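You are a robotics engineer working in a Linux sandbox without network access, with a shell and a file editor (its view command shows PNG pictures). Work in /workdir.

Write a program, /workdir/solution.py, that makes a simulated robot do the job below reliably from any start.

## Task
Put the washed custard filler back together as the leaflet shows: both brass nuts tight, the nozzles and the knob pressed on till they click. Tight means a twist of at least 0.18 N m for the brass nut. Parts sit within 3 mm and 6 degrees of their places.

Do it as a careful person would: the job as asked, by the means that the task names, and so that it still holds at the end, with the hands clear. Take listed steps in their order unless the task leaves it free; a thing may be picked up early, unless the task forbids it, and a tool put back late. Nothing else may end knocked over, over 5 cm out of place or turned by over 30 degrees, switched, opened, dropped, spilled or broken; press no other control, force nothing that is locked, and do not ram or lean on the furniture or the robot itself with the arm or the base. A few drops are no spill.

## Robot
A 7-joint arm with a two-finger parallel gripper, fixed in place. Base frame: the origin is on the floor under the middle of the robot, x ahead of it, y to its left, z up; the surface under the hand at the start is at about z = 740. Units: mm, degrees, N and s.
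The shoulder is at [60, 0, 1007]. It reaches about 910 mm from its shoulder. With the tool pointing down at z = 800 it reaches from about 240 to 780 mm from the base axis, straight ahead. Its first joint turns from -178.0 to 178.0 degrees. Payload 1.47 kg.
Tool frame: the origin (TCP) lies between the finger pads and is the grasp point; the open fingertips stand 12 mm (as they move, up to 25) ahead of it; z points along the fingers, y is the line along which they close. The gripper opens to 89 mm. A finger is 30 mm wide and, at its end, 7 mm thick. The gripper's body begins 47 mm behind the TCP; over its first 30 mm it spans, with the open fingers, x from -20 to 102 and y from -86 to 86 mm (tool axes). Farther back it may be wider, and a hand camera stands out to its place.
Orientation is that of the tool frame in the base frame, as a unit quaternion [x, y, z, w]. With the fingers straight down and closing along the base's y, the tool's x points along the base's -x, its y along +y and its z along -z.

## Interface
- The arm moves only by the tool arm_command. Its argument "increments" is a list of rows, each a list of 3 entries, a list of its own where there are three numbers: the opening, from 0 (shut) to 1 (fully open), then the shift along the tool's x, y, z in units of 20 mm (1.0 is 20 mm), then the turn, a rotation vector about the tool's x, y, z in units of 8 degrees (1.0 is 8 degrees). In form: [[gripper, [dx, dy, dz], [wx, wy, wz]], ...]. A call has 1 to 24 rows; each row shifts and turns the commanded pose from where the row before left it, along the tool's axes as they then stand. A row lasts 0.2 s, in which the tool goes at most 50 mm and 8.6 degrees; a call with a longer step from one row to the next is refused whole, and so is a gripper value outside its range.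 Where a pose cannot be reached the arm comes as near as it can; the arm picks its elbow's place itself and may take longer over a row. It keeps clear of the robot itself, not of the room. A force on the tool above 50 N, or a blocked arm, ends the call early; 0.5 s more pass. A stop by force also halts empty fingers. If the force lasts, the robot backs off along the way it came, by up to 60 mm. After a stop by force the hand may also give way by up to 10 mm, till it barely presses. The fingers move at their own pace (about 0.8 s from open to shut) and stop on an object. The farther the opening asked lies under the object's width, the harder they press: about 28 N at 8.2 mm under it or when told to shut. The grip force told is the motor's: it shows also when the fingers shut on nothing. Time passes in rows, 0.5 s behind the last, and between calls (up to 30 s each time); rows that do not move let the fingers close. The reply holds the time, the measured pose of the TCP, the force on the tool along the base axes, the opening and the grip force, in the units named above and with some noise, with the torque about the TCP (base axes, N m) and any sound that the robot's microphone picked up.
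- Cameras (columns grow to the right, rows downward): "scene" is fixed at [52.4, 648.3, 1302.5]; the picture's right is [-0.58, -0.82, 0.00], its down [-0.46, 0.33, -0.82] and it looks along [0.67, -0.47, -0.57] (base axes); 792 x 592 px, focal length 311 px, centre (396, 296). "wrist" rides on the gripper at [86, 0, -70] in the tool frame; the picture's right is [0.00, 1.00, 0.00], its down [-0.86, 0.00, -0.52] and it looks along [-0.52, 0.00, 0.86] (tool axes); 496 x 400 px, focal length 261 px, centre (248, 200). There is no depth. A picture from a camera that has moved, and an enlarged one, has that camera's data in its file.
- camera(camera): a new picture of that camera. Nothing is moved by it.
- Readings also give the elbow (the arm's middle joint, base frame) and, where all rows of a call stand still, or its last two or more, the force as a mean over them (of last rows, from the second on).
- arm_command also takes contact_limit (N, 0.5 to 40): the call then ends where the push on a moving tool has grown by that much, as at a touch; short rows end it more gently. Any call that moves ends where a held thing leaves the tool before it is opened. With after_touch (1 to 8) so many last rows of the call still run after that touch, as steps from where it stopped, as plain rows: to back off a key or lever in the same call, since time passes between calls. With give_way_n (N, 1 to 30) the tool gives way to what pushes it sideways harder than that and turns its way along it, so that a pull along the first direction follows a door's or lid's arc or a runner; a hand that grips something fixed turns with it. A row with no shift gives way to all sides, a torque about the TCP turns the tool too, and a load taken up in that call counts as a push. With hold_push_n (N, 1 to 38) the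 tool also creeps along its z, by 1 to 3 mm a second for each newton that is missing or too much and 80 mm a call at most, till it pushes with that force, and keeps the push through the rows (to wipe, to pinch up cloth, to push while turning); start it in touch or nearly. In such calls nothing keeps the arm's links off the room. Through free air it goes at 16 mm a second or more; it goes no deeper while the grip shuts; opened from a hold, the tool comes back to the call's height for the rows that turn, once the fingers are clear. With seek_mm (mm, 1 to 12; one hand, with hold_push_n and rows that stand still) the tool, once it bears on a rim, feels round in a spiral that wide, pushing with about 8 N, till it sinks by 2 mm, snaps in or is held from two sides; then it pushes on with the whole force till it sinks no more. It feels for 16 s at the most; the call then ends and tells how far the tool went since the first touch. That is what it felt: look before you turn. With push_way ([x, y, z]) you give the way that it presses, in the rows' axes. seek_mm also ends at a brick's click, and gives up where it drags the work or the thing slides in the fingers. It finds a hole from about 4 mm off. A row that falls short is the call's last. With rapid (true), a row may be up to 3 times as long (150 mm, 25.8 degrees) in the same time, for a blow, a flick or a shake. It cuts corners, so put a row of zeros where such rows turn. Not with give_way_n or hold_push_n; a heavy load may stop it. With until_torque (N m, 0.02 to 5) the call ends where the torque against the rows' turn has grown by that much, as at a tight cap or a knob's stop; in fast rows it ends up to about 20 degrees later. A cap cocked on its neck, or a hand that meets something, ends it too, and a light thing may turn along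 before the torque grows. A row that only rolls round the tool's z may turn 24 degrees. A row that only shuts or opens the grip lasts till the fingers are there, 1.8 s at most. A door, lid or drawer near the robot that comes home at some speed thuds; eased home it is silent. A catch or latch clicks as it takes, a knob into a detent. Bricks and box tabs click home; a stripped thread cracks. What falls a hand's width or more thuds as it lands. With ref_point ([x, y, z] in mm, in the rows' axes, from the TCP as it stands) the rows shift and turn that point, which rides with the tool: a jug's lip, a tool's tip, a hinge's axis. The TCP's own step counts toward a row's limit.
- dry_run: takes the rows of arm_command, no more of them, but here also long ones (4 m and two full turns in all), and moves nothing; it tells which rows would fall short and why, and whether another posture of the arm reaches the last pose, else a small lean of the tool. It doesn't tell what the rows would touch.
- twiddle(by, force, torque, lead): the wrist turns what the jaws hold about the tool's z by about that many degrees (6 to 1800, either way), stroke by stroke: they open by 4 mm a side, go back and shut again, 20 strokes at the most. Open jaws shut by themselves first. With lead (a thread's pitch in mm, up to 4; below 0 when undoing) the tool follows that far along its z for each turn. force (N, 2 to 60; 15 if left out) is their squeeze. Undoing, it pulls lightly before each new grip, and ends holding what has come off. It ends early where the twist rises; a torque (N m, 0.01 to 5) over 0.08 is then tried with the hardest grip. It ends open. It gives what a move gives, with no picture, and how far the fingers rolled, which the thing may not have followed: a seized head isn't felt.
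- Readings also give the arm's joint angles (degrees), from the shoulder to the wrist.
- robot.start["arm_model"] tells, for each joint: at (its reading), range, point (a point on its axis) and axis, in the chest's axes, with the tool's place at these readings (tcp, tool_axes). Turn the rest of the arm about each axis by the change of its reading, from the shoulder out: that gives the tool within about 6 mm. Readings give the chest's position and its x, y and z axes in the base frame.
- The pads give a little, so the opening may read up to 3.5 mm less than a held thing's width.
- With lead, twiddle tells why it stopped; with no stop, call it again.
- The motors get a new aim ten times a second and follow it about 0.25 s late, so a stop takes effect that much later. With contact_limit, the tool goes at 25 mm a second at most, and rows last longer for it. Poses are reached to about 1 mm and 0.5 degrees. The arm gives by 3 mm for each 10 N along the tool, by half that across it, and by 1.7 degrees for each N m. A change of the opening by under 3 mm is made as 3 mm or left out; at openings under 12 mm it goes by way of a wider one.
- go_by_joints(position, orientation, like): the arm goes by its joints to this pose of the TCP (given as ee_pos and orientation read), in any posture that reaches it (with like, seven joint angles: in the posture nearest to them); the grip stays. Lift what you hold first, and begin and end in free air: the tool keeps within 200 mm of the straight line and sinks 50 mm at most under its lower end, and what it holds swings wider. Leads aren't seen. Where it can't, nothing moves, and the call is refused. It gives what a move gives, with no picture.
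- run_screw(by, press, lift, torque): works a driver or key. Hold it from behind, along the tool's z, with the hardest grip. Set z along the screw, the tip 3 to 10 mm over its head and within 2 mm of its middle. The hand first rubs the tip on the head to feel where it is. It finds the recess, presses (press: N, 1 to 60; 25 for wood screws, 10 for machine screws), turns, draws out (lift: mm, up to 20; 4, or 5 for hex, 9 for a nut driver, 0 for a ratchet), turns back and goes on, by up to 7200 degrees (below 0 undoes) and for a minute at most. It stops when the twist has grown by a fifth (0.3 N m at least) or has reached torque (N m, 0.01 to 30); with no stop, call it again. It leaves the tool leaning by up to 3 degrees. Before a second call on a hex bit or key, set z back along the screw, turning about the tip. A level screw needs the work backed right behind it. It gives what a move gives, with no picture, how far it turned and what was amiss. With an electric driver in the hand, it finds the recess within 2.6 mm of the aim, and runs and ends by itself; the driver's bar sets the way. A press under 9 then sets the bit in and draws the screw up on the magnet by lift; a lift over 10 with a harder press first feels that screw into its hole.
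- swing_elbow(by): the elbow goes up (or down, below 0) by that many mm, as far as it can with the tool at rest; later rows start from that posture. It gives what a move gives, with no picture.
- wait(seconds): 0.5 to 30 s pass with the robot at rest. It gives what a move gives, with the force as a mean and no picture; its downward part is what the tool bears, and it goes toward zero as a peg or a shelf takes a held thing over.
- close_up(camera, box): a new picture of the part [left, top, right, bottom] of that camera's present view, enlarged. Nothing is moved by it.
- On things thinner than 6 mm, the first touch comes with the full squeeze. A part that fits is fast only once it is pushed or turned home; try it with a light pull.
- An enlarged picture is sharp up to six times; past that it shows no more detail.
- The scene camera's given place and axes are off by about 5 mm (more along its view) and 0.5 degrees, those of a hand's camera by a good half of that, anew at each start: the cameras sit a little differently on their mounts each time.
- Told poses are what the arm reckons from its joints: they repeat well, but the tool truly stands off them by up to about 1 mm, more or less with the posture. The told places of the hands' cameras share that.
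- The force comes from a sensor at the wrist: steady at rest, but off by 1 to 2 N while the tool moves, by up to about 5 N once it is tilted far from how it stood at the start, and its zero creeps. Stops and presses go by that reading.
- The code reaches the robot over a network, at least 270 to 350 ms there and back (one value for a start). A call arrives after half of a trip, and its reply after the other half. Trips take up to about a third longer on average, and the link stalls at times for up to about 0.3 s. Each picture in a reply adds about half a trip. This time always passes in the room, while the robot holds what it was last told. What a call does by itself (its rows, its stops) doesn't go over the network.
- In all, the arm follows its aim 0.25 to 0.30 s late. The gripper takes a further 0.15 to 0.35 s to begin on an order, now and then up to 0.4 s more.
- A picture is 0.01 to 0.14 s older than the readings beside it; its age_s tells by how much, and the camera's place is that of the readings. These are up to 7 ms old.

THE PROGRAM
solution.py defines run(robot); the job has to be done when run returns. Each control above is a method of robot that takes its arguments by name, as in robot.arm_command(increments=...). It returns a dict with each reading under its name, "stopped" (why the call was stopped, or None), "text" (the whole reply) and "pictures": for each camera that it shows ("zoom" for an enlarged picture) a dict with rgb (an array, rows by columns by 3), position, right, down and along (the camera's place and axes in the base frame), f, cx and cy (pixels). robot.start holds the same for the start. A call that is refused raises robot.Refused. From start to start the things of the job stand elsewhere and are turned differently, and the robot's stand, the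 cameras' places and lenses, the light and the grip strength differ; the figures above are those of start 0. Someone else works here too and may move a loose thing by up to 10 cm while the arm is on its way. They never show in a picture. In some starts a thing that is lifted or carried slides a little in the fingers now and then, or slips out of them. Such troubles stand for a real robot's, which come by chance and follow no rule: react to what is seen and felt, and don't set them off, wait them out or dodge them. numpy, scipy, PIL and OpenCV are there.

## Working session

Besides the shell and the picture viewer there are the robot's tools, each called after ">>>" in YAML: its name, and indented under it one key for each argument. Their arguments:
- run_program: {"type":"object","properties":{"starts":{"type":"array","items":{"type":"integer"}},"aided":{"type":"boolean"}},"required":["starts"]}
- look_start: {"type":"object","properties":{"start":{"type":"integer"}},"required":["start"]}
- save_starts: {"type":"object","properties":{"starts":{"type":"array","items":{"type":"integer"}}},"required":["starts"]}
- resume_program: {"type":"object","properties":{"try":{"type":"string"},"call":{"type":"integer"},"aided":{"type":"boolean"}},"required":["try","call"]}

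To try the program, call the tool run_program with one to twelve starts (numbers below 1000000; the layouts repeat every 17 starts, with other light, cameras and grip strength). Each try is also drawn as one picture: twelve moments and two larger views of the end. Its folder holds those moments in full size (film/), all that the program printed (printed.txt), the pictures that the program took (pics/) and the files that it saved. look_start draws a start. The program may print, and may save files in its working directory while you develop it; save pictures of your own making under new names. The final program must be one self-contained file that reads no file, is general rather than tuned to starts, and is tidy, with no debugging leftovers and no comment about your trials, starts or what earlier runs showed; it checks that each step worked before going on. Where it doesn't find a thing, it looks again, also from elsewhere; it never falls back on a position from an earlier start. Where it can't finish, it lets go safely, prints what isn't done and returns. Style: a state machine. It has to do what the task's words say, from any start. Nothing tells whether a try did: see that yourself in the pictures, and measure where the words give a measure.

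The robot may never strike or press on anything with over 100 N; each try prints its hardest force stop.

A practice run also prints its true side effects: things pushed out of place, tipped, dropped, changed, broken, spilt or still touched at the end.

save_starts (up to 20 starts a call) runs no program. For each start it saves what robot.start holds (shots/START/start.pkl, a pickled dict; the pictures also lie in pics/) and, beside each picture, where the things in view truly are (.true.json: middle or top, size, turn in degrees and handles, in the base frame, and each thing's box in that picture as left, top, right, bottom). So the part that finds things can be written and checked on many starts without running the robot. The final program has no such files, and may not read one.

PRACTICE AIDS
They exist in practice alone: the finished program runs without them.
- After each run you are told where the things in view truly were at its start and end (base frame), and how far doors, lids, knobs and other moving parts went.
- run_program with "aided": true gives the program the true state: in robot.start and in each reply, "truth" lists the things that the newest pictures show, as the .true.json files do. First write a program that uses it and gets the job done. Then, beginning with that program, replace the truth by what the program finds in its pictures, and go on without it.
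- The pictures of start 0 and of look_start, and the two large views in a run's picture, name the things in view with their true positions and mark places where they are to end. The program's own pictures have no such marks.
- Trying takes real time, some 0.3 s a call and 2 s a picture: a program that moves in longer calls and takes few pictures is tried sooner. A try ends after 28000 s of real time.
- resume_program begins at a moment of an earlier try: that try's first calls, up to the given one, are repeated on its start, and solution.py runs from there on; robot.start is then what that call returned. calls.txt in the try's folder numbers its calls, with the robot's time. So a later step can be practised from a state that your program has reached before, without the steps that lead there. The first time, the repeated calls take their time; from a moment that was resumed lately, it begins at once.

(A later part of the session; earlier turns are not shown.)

```bash
cd /workdir && ls && wc -l src/*.py solution.py && cat dev/inject.py && cat build.py
```

```text
build.py
dev
ed.py
lg.py
pics
runs
shots
show.py
solution.py
src
st.py
start0
stats.py
tile.py
    93 src/10_geometry.py
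   179 src/20_solids.py
   251 src/30_parts.py
   200 src/40_fit.py
   232 src/50_search.py
   182 src/60_world.py
   117 src/70_arm.py
   219 src/80_plan.py
   484 src/90_machine.py
  2079 solution.py
  4036 total
rng=np.random.default_rng(int(abs(sum(robot.start['ee_pos']))*10)); done=set(); _follow=Arm.follow
def follow(self,poses,**o):
    if _S['state']=='carry' and len(job.steps) not in done:
        done.add(len(job.steps))
        if rng.random()<0.4:
            k=int(rng.integers(1,len(poses)+1)); _follow(self,poses[:k],**o)
            log('INJECTED drop',job.thing.kind.name,k,len(poses),'height',round(bottom(job.thing.kind.shape,self.pose@job.hold)-TABLE))
            self.open(job.grip.opening+4); self.open(0); self.stopped='injected drop'
            return False
    return _follow(self,poses,**o)
Arm.follow=follow
_give=Job.give_up
def give_up(self):
    _give(self)
    if self.step.kind in (KNOB,TRAY,ROTOR,NUT,NOZZLE,FOLLOWER):
        self.steps.pop(0); self.begin_step(); return self.choose
Job.give_up=give_up
_adv=Job.advance; T0=_time.time()
def advance(self,state):
    return None if _time.time()-T0>4500 else _adv(self,state)
Job.advance=advance
import glob,sys
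head='"""Puts the custard filler back together, in the order of its leaflet."""\n'
src=head+''.join(open(f).read() for f in sorted(glob.glob('/workdir/src/*.py')))
args=dict(a.split('=',1) for a in sys.argv[1:] if '=' in a)
if 'final' not in sys.argv:
    D={'live':True}
    if 'until' in args: D['until']=int(args['until'])
    if 'resume' in args:
        r,c=args['resume'].split(':'); D['resume']=sorted(glob.glob(f'/workdir/runs/{r}*/s/{c}*.pkl'))[0]; print(D['resume'])
    if 'noscrew' in sys.argv: D['noscrew']=True
    if 'code' in args: D['code']=open(args['code']).read()
    src+=f'\n\nDEV = {D!r}\n'+open('/workdir/dev/hook.py').read()
open('/workdir/solution.py','w').write(src)
compile(src,'solution.py','exec')
```

```bash
cd /workdir && cat src/90_machine.py | head -520
```

```text
# ---------------------------------------------------------------- the state machine

MOST_SETBACKS = 10
HOME = 2.8
TWISTS = (0.3, 0.3, 0.3, 0.28, 0.26, 0.24, 0.24)
SWEEPS = ((530, 1100, -34, range(57, -64, -20)), (370, 1070, -24, range(-52, 49, 25)))


class Setback(Exception):
    """Something did not go as it should."""


def require(condition, trouble):
    if not condition:
        raise Setback(trouble)


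class Job:
    """Each state is a method that returns the next state. A failed check leads to `recover`.

    `thing` is the part at hand, `hold` its pose in the tool's frame while it is held, `seat` its goal in the host's."""

    def __init__(self, robot):
        self.robot, self.arm = robot, Arm(robot)
        self.world, self.views = None, []
        self.steps = list(STEPS)
        self.begin_step()

    def begin_step(self):
        self.thing = self.grip = self.hold = self.seat = None
        self.setbacks = self.new_plans = self.arm.clicks = 0
        self.failed_grips, self.visited, self.felt_home = [], [], False

    def advance(self, state):
        try:
            return state()
        except (Setback, self.robot.Refused) as trouble:
            print(f"{self.step.kind.name}, {state.__name__}: {trouble}")
            self.setbacks += 1
            if self.setbacks > MOST_SETBACKS:
                return self.give_up if self.setbacks < MOST_SETBACKS + 4 else None
            return self.recover

    # ------------------------------------------------------------ what the states share

    @property
    def step(self):
        return self.steps[0] if self.steps else STEPS[-1]

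    @property
    def host(self):
        return self.world.all(self.step.host)[0]

    @property
    def seen(self):
        """The score from which a fit counts; a part that has had to be looked for may show less well."""
        return max(0.32, 0.5 - 0.06 * self.setbacks)

    def loose(self):
        return [thing for thing in self.world.all(self.step.kind) if not thing.mounted]

    def off_seat(self, pose):
        """How far a pose is out along the seat's axis, how far beside it, and by how many degrees it is turned."""
        relative, period = inverse(self.host.pose @ self.step.seat) @ pose, self.step.kind.period
        yaw = abs(wrap(heading(relative[:3, 0]), period)) if period >= 90 else 0.0
        return relative[2, 3], length(relative[:2, 3]), max(yaw, angle_between(relative[:3, 2], UP))

    def engaged(self, pose):
        out, beside, turned = self.off_seat(pose)
        return -6 < out < self.step.lead_in + 1.5 and beside < 6 and turned < 15

    def seated(self, pose):
        out, beside, turned = self.off_seat(pose)
        return abs(out) < 3.5 and beside < 3.5 and turned < 6

    def distance_out(self):
        return self.off_seat(self.arm.pose @ self.hold)[0]

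    def tool_for(self, distance):
        """The tool's pose that has the held part this far out from its seat."""
        return self.host.pose @ self.seat @ shift(z=distance) @ inverse(self.hold)

    def goals(self, thing):
        """The poses in which a thing would be on its seat; none if it is only in the way."""
        if thing.kind is not self.step.kind:
            return []
        goals = [self.host.pose @ self.step.seat @ spin for spin in thing.kind.spins]
        if self.engaged(thing.pose):
            return [min(goals, key=lambda goal: length(rotvec(inverse(goal) @ thing.pose)))]
        return goals

    def holding(self):
        return self.hold is not None and self.arm.width > 0.45 * self.grip.width

    def travel(self, goal, slack=0.6):
        """Go to a pose, clear of all known things. The arm may end `slack` times 10 mm or 7 degrees short of it."""
        arm, held = self.arm, self.hold is not None
        obstacles = self.world.obstacles(*[self.thing] * held) if self.world else []
        load = (self.thing.kind.shape, self.hold) if held else None
        route = plan_route(arm, goal, obstacles, load)
        if not arm.can_follow(route + [raised(goal, -80)]):
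            arm.unwind(in_the_clear(raised(arm.pose, 60), arm.width, obstacles, load))
            route = plan_route(arm, goal, obstacles, load)
        arm.follow(route + [goal])
        require(not arm.stopped and rows_needed(arm.pose, goal, 10) < slack, arm.stopped or "the arm fell short")

    def slide_to(self, distance, limit):
        """Move the held part along the seat's axis, unless the force on it grows by the limit."""
        axis = (self.host.pose @ self.seat)[:3, 2]
        self.arm.line(shift(*axis * (distance - self.distance_out())) @ self.arm.aim, 4, contact_limit=limit)
        require(self.holding(), "it slipped out of the fingers")

    def push(self, force, rows=10, **options):
        self.arm.stand(rows, hold_push_n=force, push_way=(-self.hold[:3, 2]).tolist(), **options)
        require(self.holding(), "it slipped out of the fingers")

    def let_go(self):
        if self.hold is not None:
            self.thing.pose, self.hold = self.arm.pose @ self.hold, None
        self.arm.open(self.grip.opening)

    def withdraw(self):
        over, before, _ = way_in(self.arm.aim, self.thing.kind)
        self.arm.follow(straight(self.arm.aim, before, 13) + straight(before, over))

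    def over_seat(self, height, opening):
        """An upright pose of the tool with its fingertips this high over the seat."""
        tool = swing(self.arm.aim[:3, 2], -UP) @ self.arm.aim
        tool[:3, 3] = carry(self.host.pose @ self.seat, UP * (height + fingertip(opening)))
        return tool

    def overlook(self, place, enlarge=False):
        """A pair of views from above of the surroundings of a place and, if asked for, a pair of enlarged ones."""
        bearing, radius = heading(place - SHOULDER), np.clip(length((place - SHOULDER)[:2]) - 35, 280, 690)
        subjects = [None, np.array([place, (*place[:2], TABLE)])] if enlarge else [None]
        views = []
        for side in (-1, 1):
            aside = side * np.degrees((45 + 8 * self.setbacks) / radius)
            tool = within_reach(from_polar([bearing + aside, radius, max(TABLE + 220, place[2] + 110), 0, -26, 0]))
            self.travel(in_the_clear(tool, FULL_OPENING, self.world.obstacles()), slack=8)
            views.append([self.arm.look(subject, 85) for subject in subjects])
        return list(zip(*views))

    def see_thing(self, slack):
        """Measure where the part lies. Tells whether it is within `slack` mm of the plan, and the grip still works."""
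        thing, shape, others = self.thing, self.thing.kind.shape, self.world.bodies(self.thing)
        before = thing.skin
        view = self.arm.look(before)
        guesses = [(self.world.settled(thing.kind, thing.pose, 3, 25), LYING, 5)] * (thing.kind not in PLATES)
        guesses += [(thing.pose, LEANING, 5), (thing.pose, LEANING, 9)]
        fit = best_fit(*[Fit([view], shape, *guess, others) for guess in guesses])
        require(fit.score > self.seen, "it is not where it was")
        thing.pose = fit.pose
        tool = thing.pose @ self.grip.tool
        as_planned = (length(thing.skin - before).max() < slack and stretch(tool) < LONGEST_STRETCH + 5
                      and clearance(tool, self.grip.opening, self.world.obstacles(thing)) > -1)
        if not as_planned:
            self.plan_anew("it does not lie as it seemed to")
        return as_planned

    def see_hold(self):
        """Measure how the part sits in the fingers, between which it may have slid, swung or sagged."""
        thing, arm = self.thing, self.arm
        guess, shape, others = arm.pose @ self.hold, thing.kind.shape, self.world.bodies(thing)
        view = arm.look(carry(guess, shape.skin), 12)
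        guess = arm.pose @ self.hold
        fit = best_fit(Fit([view], shape, guess, FIRM_HOLD, 2.5, others, arm.pose),
                       Fit([view], shape, guess, LOOSE_HOLD, 6, others, arm.pose))
        if fit.score < 0.55 and self.grip.width < 10:
            sags = [guess @ self.grip.pivoted(turn(x=angle)) for angle in (-18, -12, -6, 6, 12, 18)]
            fit = best_fit(fit, *[Fit([view], shape, sag, LOOSE_HOLD, 6, others, arm.pose) for sag in sags])
        if fit.score < 0.55:
            whole = arm.look()
            swings = [guess @ self.grip.pivoted(turn(y=angle)) for angle in np.arange(-60, 60, 200 / shape.radius)]
            hits = rummage(whole, thing.kind, swings, lattice(16, 1) @ (arm.pose @ turn(x=90))[:3, :3].T)[:3]
            fit = best_fit(fit, *[Fit([view, whole], shape, hit, LOOSE_HOLD, 4, others, arm.pose) for hit in hits])
        require(fit.score > self.seen, "it does not sit in the fingers as it should")
        thing.pose, self.hold = fit.pose, inverse(arm.pose) @ fit.pose

    def see_host(self):
        """Measure the base and the part's host from where the hand is. False if the base is not where it was."""
        for host in dict.fromkeys((self.world.all(BASE)[0], self.host)):
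            view = self.arm.look(host.skin, 8)
            fit = best_fit(*[Fit([view], host.kind.shape, host.pose, spread, reach, self.world.bodies(host))
                             for spread, reach in ((SETTLED, 3), (LYING, 9))])
            in_view = sum(len(trace.edges) for trace in fit.traces) > 0.8 * host.kind.shape.radius
            if in_view and fit.score > 0.35:
                self.world.move(host, fit.pose)
            elif in_view and host.kind is BASE:
                return False
        return True

    def put_down(self, **purpose):
        """Set the held part down, if possible as a detour with this purpose. Tells whether it lies level."""
        picks = [(0, self.grip.shut(self.hold))]
        _, level, rest = plan_detour(self.world, self.thing, picks, **purpose)
        if not level:
            rest = plan_righting(self.world, self.thing, picks)[2]
        require(rest is not None, "there is no place to set it down")
        tool = rest @ inverse(self.hold)
        self.travel(raised(tool, self.grip.lift))
        self.arm.line(raised(tool, -1), 4, contact_limit=6)
        self.let_go()
        self.thing.pose = rest
        self.withdraw()
        return bool(level)

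    def plan_anew(self, reason):
        """A few changes of plan are part of the work; more than that count as setbacks."""
        self.new_plans += 1
        require(self.new_plans % 4, reason)

    # ------------------------------------------------------------ states: getting to know the table

    def sweep(self):
        earlier = [View(self.robot.start["pictures"]["scene"]), *self.views]
        self.views, self.arm.opening = [], FULL_OPENING
        for radius, height, lean, offsets in SWEEPS:
            middle = heading(find_table(earlier + self.views)[:3, 3] - SHOULDER) + wrap(7 * self.setbacks, 20)
            for offset in offsets:
                bearing = np.clip(middle + offset, -WIDEST_BEARING, WIDEST_BEARING)
                self.travel(from_polar([bearing, radius, height, 0, lean, 0]), slack=8)
                self.views.append(self.arm.look())
        return self.take_stock if self.world else self.calibrate

    def calibrate(self):
        rough = World(self.views)
        base = rough.spot(rough.mosaic(self.views), BASE)
        require(base, "the filler's base is not to be seen")
        bearing, radius = to_polar(shift(*base.middle) @ turn(x=180))[:2]
        views = []
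        for roll in (135, 45, -45, -135):
            self.travel(from_polar([bearing, radius, TABLE + 200, 0, 0, roll]), slack=3)
            views.append(self.arm.look(base.skin))
        correction, base.pose = calibrate(views, BASE.shape, base.pose)
        require(all(Fit([view], BASE.shape, base.pose, SETTLED, 1.5).score > 0.35 for view in views), "the base has moved")
        self.arm.correction = correction
        for view in self.views:
            view.pose = view.told @ correction
        self.world = World(self.views)
        self.world.things, self.world.floor = [base], float(base.pose[2, 3])
        return self.take_stock

    def take_stock(self):
        world = self.world
        for kinds in (PARTS[:9], (STAND, *PARTS[9:])):
            mosaic = world.mosaic(self.views)
            for kind in world.missing(kinds):
                world.add(world.spot(mosaic, kind))
        world.supports = world.supports or [(SUPPORT, t.pose) for t in world.things if t.kind in PLATES]
        for kind in world.missing(PARTS):
            world.add(likeliest(world.comb(self.views, kind), 1.8))
        require(self.setbacks or not world.missing(PARTS), "not all parts are to be seen")
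        return self.choose if self.loose() else self.scour

    def scour(self):
        """The part lies level nowhere: pick out what looks most like it, to be looked at from close by."""
        hints = self.world.comb(self.views, self.step.kind)
        for hint in hints:
            hint.score -= 0.25 * sum(length(hint.middle - place) < 60 for place in self.visited)
        self.thing = likeliest(hints, 0)
        require(self.thing, "it is not to be seen")
        self.world.add(self.thing)
        self.visited.append(self.thing.middle)
        return self.search

    # ------------------------------------------------------------ states: one step of the leaflet

    def choose(self):
        loose = [thing for thing in self.loose() if self.engaged(thing.pose)] or self.loose()
        require(loose, "it is not to be seen")
        for plans in zip(*[plan_pick(self.world, thing, self.goals(thing), self.failed_grips) for thing in loose]):
            _, grip, goal, self.thing = cheapest(plans)
            if grip:
                self.grip, self.seat = grip, inverse(self.host.pose) @ goal
                return self.approach
        self.failed_grips = []
        raise Setback("there is no way to grip it")

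    def approach(self):
        self.arm.opening = self.grip.opening
        self.travel(way_in(self.thing.pose @ self.grip.tool, self.thing.kind)[0])
        if not self.see_thing(25):
            return self.choose
        require(self.arm.line(way_in(self.thing.pose @ self.grip.tool, self.thing.kind)[1], 20), "the arm was stopped")
        return self.pick

    def pick(self):
        thing, arm, grip = self.thing, self.arm, self.grip
        if not self.see_thing(10):
            return self.choose
        _, before, tool = way_in(thing.pose @ grip.tool, thing.kind)
        arm.follow(straight(arm.aim, before) + straight(before, tool, 5), contact_limit=5)
        require(length((arm.pose - tool)[:3, 3]) < 4, "the fingers met something")
        arm.open(0)
        require(abs(arm.width - grip.width) < 5 and arm.width > 1.4, "the fingers missed it")
        self.hold, self.felt_home = grip.hold.copy(), False
        self.hold[[0, 2], 3] -= (inverse(tool) @ arm.pose)[[0, 2], 3]
        return self.align if self.engaged(thing.pose) else self.lift

    def lift(self):
        require(self.arm.line(raised(self.arm.aim, self.grip.lift), 12) and self.holding(), "it slipped out of the fingers")
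        self.see_hold()
        return self.carry

    def carry(self):
        _, grip, goal = plan_direct(self.world, self.thing, [(0, self.grip.shut(self.hold))], self.goals(self.thing))
        if not grip:
            return self.set_down
        self.seat = inverse(self.host.pose) @ goal
        self.travel(self.tool_for(self.step.lead_in + 18))
        require(self.holding(), "it slipped out of the fingers")
        return self.align

    def set_down(self):
        goals = self.goals(self.thing)
        level = self.put_down(goals=goals) if goals else self.put_down(blocked=self.loose())
        self.plan_anew("it still lies badly")
        return self.choose if level else self.search

    def align(self):
        self.see_hold()
        if not self.see_host():
            return self.find_base
        distance = self.distance_out()
        if distance > self.step.lead_in + 2:
            require(rows_needed(self.arm.pose, self.tool_for(distance), 10) < 0.6, "it has shifted")
        self.arm.line(self.tool_for(np.clip(distance, 0.5, self.step.lead_in + 4)), 5, contact_limit=12)
        return self.insert

    def insert(self):
        stalls = 0
        while self.distance_out() > self.step.firm + HOME:
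            before = self.distance_out()
            self.slide_to(-1.5, 6)
            if self.distance_out() > max(before - 1, self.step.firm + HOME):
                require(stalls < 2, "it does not go onto its seat")
                stalls += 1
                self.push(9, 6, seek_mm=2 + min(self.setbacks, 3))
                require(self.distance_out() < before - 1.5, "it does not go onto its seat")
        finishes = {KNOB: self.press_down, TRAY: self.rub_in, NOZZLE: self.press_on, NUT: self.screw}
        return finishes.get(self.step.kind, self.release)

    def rub_in(self):
        """The tray has little play in its shelf and may ride on the rim, so a fingertip on its floor rubs it in."""
        arm = self.arm
        self.let_go()
        arm.line(raised(arm.aim, -10), 2, contact_limit=3)
        strokes = np.array([(0, 0), (0, -9), (8, -8), (-8, -8), (0, -5)]) @ self.host.pose[:3, :2].T
        tools = [shift(*stroke) @ arm.aim for stroke in strokes]
        arm.follow([tool for a, b in zip(tools, tools[1:]) for tool in straight(a, b, 2)], hold_push_n=6)
        height = self.off_seat(arm.pose @ shift(z=fingertip(arm.width)))[0]
        arm.line(raised(arm.aim, 8))
        require(height < 7.5 + self.setbacks, "it does not lie flat")
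        return self.release

    def press_down(self):
        """The knob takes more force than the grip passes on, so the shut fingertips press it."""
        arm = self.arm
        self.let_go()
        top = self.over_seat(KNOB.shape.high[2], 0)
        arm.follow(straight(arm.aim, raised(arm.aim, 25), 13) + straight(raised(arm.aim, 25), raised(top, 10)))
        arm.open(0)
        arm.line(raised(top, -3), 2.5, contact_limit=4)
        for force in (34, 38):
            if not arm.clicks:
                arm.stand(12, hold_push_n=force)
        arm.stand(6, hold_push_n=1)
        arm.line(raised(top, 10))
        require(arm.clicks, "it did not click")
        return self.release

    def press_on(self):
        for force in (12, 16, 22):
            if not self.arm.clicks:
                self.push(force)
        self.push(1, 6)
        require(self.arm.clicks, "it did not click")
        return self.release

    def screw(self):
        arm = self.arm
        height = np.clip(self.distance_out(), 0, self.step.firm) + 3
        self.let_go()
        arm.line(self.over_seat(height, self.grip.width), 4, contact_limit=8)
        for torque in TWISTS:
            arm.read(self.robot.twiddle(by=1800, force=20, torque=torque, lead=1.25))
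            if "torque asked" in arm.text:
                return self.release
            require(not arm.stopped or "N m" in arm.stopped, arm.stopped)
        raise Setback("it did not come tight")

    def release(self):
        self.let_go()
        self.thing.pose, self.felt_home = self.host.pose @ self.seat, True
        self.withdraw()
        return self.verify

    def verify(self):
        thing = self.thing
        view = self.arm.look(thing.skin)
        fits = [Fit([view], thing.kind.shape, thing.pose, spread, 4, self.world.bodies(thing)) for spread in (LYING, LEANING)]
        fit = fits[fits[1].score > fits[0].score + 0.3]
        require(fit.score > 0.3 and self.seated(fit.pose), "it is not on its seat")
        return self.next_step

    def next_step(self):
        self.thing.pose, self.thing.mounted = self.host.pose @ self.seat, True
        self.steps.pop(0)
        self.begin_step()
        return self.choose if self.steps else self.finish

    def finish(self):
        self.arm.line(raised(self.arm.aim, 40))
        print("The custard filler is assembled.")

    # ------------------------------------------------------------ states: when something went wrong

    def recover(self):
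        arm = self.arm
        arm.stand(1)
        if not self.thing:
            return self.sweep
        if not self.holding():
            if self.grip:
                self.let_go()
            self.withdraw()
            self.failed_grips += [self.grip] * (self.setbacks > 1)
            return self.search
        afresh = self.setbacks % 4 == 0
        if self.engaged(arm.pose @ self.hold):
            self.slide_to(self.step.lead_in + 15 if afresh else self.distance_out() + 5, 14)
            if self.engaged(arm.pose @ self.hold) or not afresh:
                return self.align
        arm.line(raised(arm.aim, 20))
        if afresh:
            return self.set_down
        self.see_hold()
        return self.carry

    def search(self):
        """Look for the part round the place where it was last. How a small one lies shows only in enlarged views."""
        world, lost = self.world, self.thing
        self.arm.opening = FULL_OPENING
        pairs = self.overlook(lost.middle, enlarge=lost.kind.shape.radius < 45)
        world.things.remove(lost)
        for views in reversed(pairs):
            hits = world.hunt(views, lost.kind)
            for hit in hits:
                hit.score += 0.25 * (self.engaged(lost.pose) and self.seated(hit.pose))
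            found = likeliest(hits, max(1.25, 1.8 - 0.1 * self.setbacks * (not self.felt_home)))
            if found:
                break
        if self.felt_home and (not found or self.seated(found.pose)):
            found = lost
        self.thing = found or world.spot(world.mosaic(pairs[0]), lost.kind)
        world.add(self.thing)
        require(self.thing, "it is not to be seen")
        return self.next_step if self.thing is lost else self.choose

    def find_base(self):
        base = self.world.all(BASE)[0]
        self.arm.line(raised(self.arm.aim, 70))
        views = self.overlook(base.middle + 130 * UP)[0]
        found = likeliest(self.world.hunt(views, BASE), 1.2)
        if found:
            self.world.move(base, found.pose)
        raise Setback("the base has moved" if found else "the base is not to be seen")

    def give_up(self):
        if self.setbacks == MOST_SETBACKS + 1:
            print("Not done:", ", ".join(step.kind.name for step in self.steps))
        if self.holding() and not self.engaged(self.arm.pose @ self.hold):
            self.put_down()
        elif self.thing and self.grip:
            self.let_go()
            self.withdraw()


def run(robot):
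    job = Job(robot)
    state = job.sweep
    while state:
        state = job.advance(state)
```

```bash
cd /workdir && export OMP_NUM_THREADS=1 && python3 build.py noscrew code=dev/inject.py && tail -c 1500 solution.py && cat dev/hook.py | head -130
```

```text
          self.let_go(); self.withdraw(); return self.next_step
        Job.screw = screw
    if DEV.get('code'):
        env = dict(globals(), job=job, arm=job.arm, robot=robot, state=state); exec(DEV['code'], env); state = env['state']
    try:
        while state:
            _S['state'] = name = state.__name__
            _save(job, name)
            done = len(STEPS) - len(job.steps)
            if name == 'choose' and done >= DEV.get('until', 99): break
            extra = ''
            if job.hold is not None and job.steps:
                try: extra = f"hold-vs-nominal {pstr(job.hold @ job.grip.tool)} to-seat {pstr(inverse(job.host.pose @ job.seat) @ job.arm.pose @ job.hold)}"
                except Exception: pass
            log(f"== {name} step {done} {job.steps[0].kind.name if job.steps else ''} call {_S['calls']} t{_S['clock']} real {_time.time() - t0:.0f} cpu {_time.process_time():.0f} {extra}")
            state = job.advance(state) if hasattr(job, 'advance') else state()
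            if name == 'take_stock':
                for t in job.world.things: log('   ', t.kind.name, round(t.score, 2), t.middle, round(heading(t.pose[:3, 0])), round(angle_between(t.pose[:3, 2], UP)))
                log('    correction', pstr(job.arm.correction))
    except Exception:
        log(_tb.format_exc()); print(_tb.format_exc()[-600:])
    _save(job, 'end')
    print('left', len(job.steps), 't', _S['clock'], 'real', round(_time.time() - t0), 'cpu', round(_time.process_time()))


# ================================================================ DEV HOOKS (not part of the final program)
import pickle as _pk, os as _os, time as _time, sys as _sys, re as _re, traceback as _tb, io as _io
from PIL import Image as _Im
np.set_printoptions(precision=2, suppress=True, linewidth=200)
cv2.setNumThreads(1)
_LOG = open('log.txt', 'w', buffering=1) if DEV.get('live') else None
_S = dict(calls=0, pic=0, state='', clock=0, job=None)
import builtins as _bi
def log(*a):
    _bi.print(*a, file=_LOG)
def pstr(P):
    return f"{P[:3,3]} {rotvec(P)}"
class _Spy:
    def __init__(s, r): s._r = r; s.start = r.start; s.Refused = r.Refused
    def __getattr__(s, name):
        f = getattr(s._r, name)
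        def g(**kw):
            r = f(**kw); _S['calls'] += 1
            opts = {k: (np.round(v, 2).tolist()) for k, v in kw.items() if k not in ('increments', 'camera', 'box')}
            if 'clock' in r:
                _S['clock'] = r['clock']
                known = ('clock', 'ee_pos', 'orientation', 'contact_force', 'mean force', 'torque', 'gripper_width', 'grasp_force', 'joint angles', 'elbow', 'chest', 'joints allow')
                extra = ' | '.join(l for l in r['text'].splitlines() if l.strip() and not l.startswith(known))
                log(f"   #{_S['calls']} t{r['clock']} {name}[{len(kw.get('increments', []))}] {opts or ''} p{r['ee_pos']} F{r.get('mean force', r['contact_force'])} T{r['torque']} w{r['gripper_width']} g{r['grasp_force']} J7 {','.join(str(round(x)) for x in r['joint angles'] + r['elbow'])} :: {extra}")
            elif name == 'dry_run':
                if 'fall short' in r['text'] or _S['calls'] < 5: log('   dry', r['text'])
            elif 'truth' in r: _S['truth'] = r['truth']
            return r
        return g
_look = Arm.look
def _look2(self, *a, **k):
    v = _look(self, *a, **k); v.n = _S['calls']
    _os.makedirs('v', exist_ok=True)
    _pk.dump(dict(rgb=v.rgb.astype('u1'), position=v.told[:3, 3], right=v.told[:3, 0], down=v.told[:3, 1], along=v.told[:3, 2], f=v.focal, cx=v.centre[0] + .5, cy=v.centre[1] + .5, pose=self.pose, w=self.width, corr=self.correction), open(f'v/{v.n}.pkl', 'wb'))
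    return v
_KINDS = {k: v for k, v in list(globals().items()) if isinstance(v, Kind)}
_fit = Fit.__init__
_FITS = []
def _fit2(self, views, shape, guess, *a, **k):
    _fit(self, views, shape, guess, *a, **k)
    if _S['state'] in ('sweep', 'take_stock') or shape is TABLE_TOP.shape: return
    name = ([n for n, v in _KINDS.items() if v.shape is shape] + ['?'])[0]
    n = [getattr(v, 'n', -1) for v in views]
    log(f"      fit {name} v{n} score {self.score:.2f} n{sum(len(t.edges) for t in self.traces)} at {carry(self.pose, shape.middle)} moved {carry(self.pose, shape.middle) - carry(guess, shape.middle)} {rotvec(self.pose @ inverse(guess))}")
    for t in self.traces:
        _FITS.append(dict(n=getattr(t.view, 'n', -1), name=name, state=_S['state'], pose=self.pose, guess=guess, score=self.score, px=t.view.project(carry(self.pose, t.edges[:, 0])).astype('f4'), w=t.match(self.pose, 0.4)[1].astype('f2')))
_GLOBAL = {}
for _k, _v in list(globals().items()):
    if isinstance(_v, Shape): _GLOBAL[_k] = _v
    if isinstance(_v, Kind): _GLOBAL[_k] = _v; _GLOBAL[_k + '.shape'] = _v.shape
for _i, _v in enumerate(STEPS): _GLOBAL[f'step{_i}'] = _v
_IDS = {id(v): k for k, v in _GLOBAL.items()}
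class _P(_pk.Pickler):
    def persistent_id(s, o):
        if isinstance(o, _Spy): return 'robot'
        if isinstance(o, View) and hasattr(o, 'n'): return ('view', getattr(o, 'dir', _os.getcwd()), o.n, o.pose.tolist())
        return _IDS.get(id(o))
def load_view(d, n):
    p = _pk.load(open(f'{d}/v/{n}.pkl', 'rb')); v = View(p, p['corr'], fingers(p['pose'], p['w'])); v.n, v.dir, v.tool = n, d, p['pose']
    return v
class _U(_pk.Unpickler):
    robot = None
    def persistent_load(s, k):
        if k == 'robot': return s.robot
        if isinstance(k, tuple):
            v = load_view(k[1], k[2]); v.pose = np.array(k[3]); return v
        return _GLOBAL[k]
    def find_class(s, m, n):
        return globals()[n] if n in ('Job', 'Arm', 'World', 'Thing', 'Grip', 'View', 'Step') else super().find_class(m, n)
def _save(job, name):
    import types
    m = types.ModuleType('solmod'); _sys.modules['solmod'] = m
    for c in (Job, Arm, World, Thing, Grip, View, Step): c.__module__ = 'solmod'; setattr(m, c.__name__, c)
    _os.makedirs('s', exist_ok=True)
    _P(open(f"s/{_S['calls']}_{name}.pkl", 'wb')).dump(job)
    _pk.dump(_FITS, open('fits.pkl', 'wb'))
def load_job(path, robot=None):
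    u = _U(open(path, 'rb')); u.robot = robot
    return u.load()
def run(robot):
    Arm.look = _look2; Fit.__init__ = _fit2
    global print
    _print = globals().get('print', _bi.print)
    def print(*a): _print(*a); log('!!', *a)
    robot = _Spy(robot); t0 = _time.time()
    if DEV.get('resume'):
        job = load_job(DEV['resume'], robot); base = _os.path.basename(DEV['resume'])[:-4].split('_', 1)
        _S['calls'] = int(base[0]); state = getattr(job, base[1])
        if 'ee_pos' in robot.start: job.arm.read(robot.start)
    else:
        job = Job(robot); state = job.sweep
    if DEV.get('noscrew'):
        def screw(self):
            self.let_go(); self.withdraw(); return self.next_step
        Job.screw = screw
    if DEV.get('code'):
        env = dict(globals(), job=job, arm=job.arm, robot=robot, state=state); exec(DEV['code'], env); state = env['state']
    try:
        while state:
            _S['state'] = name = state.__name__
            _save(job, name)
            done = len(STEPS) - len(job.steps)
            if name == 'choose' and done >= DEV.get('until', 99): break
            extra = ''
            if job.hold is not None and job.steps:
                try: extra = f"hold-vs-nominal {pstr(job.hold @ job.grip.tool)} to-seat {pstr(inverse(job.host.pose @ job.seat) @ job.arm.pose @ job.hold)}"
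                except Exception: pass
            log(f"== {name} step {done} {job.steps[0].kind.name if job.steps else ''} call {_S['calls']} t{_S['clock']} real {_time.time() - t0:.0f} cpu {_time.process_time():.0f} {extra}")
            state = job.advance(state) if hasattr(job, 'advance') else state()
            if name == 'take_stock':
                for t in job.world.things: log('   ', t.kind.name, round(t.score, 2), t.middle, round(heading(t.pose[:3, 0])), round(angle_between(t.pose[:3, 2], UP)))
                log('    correction', pstr(job.arm.correction))
    except Exception:
        log(_tb.format_exc()); print(_tb.format_exc()[-600:])
    _save(job, 'end')
    print('left', len(job.steps), 't', _S['clock'], 'real', round(_time.time() - t0), 'cpu', round(_time.process_time()))
```

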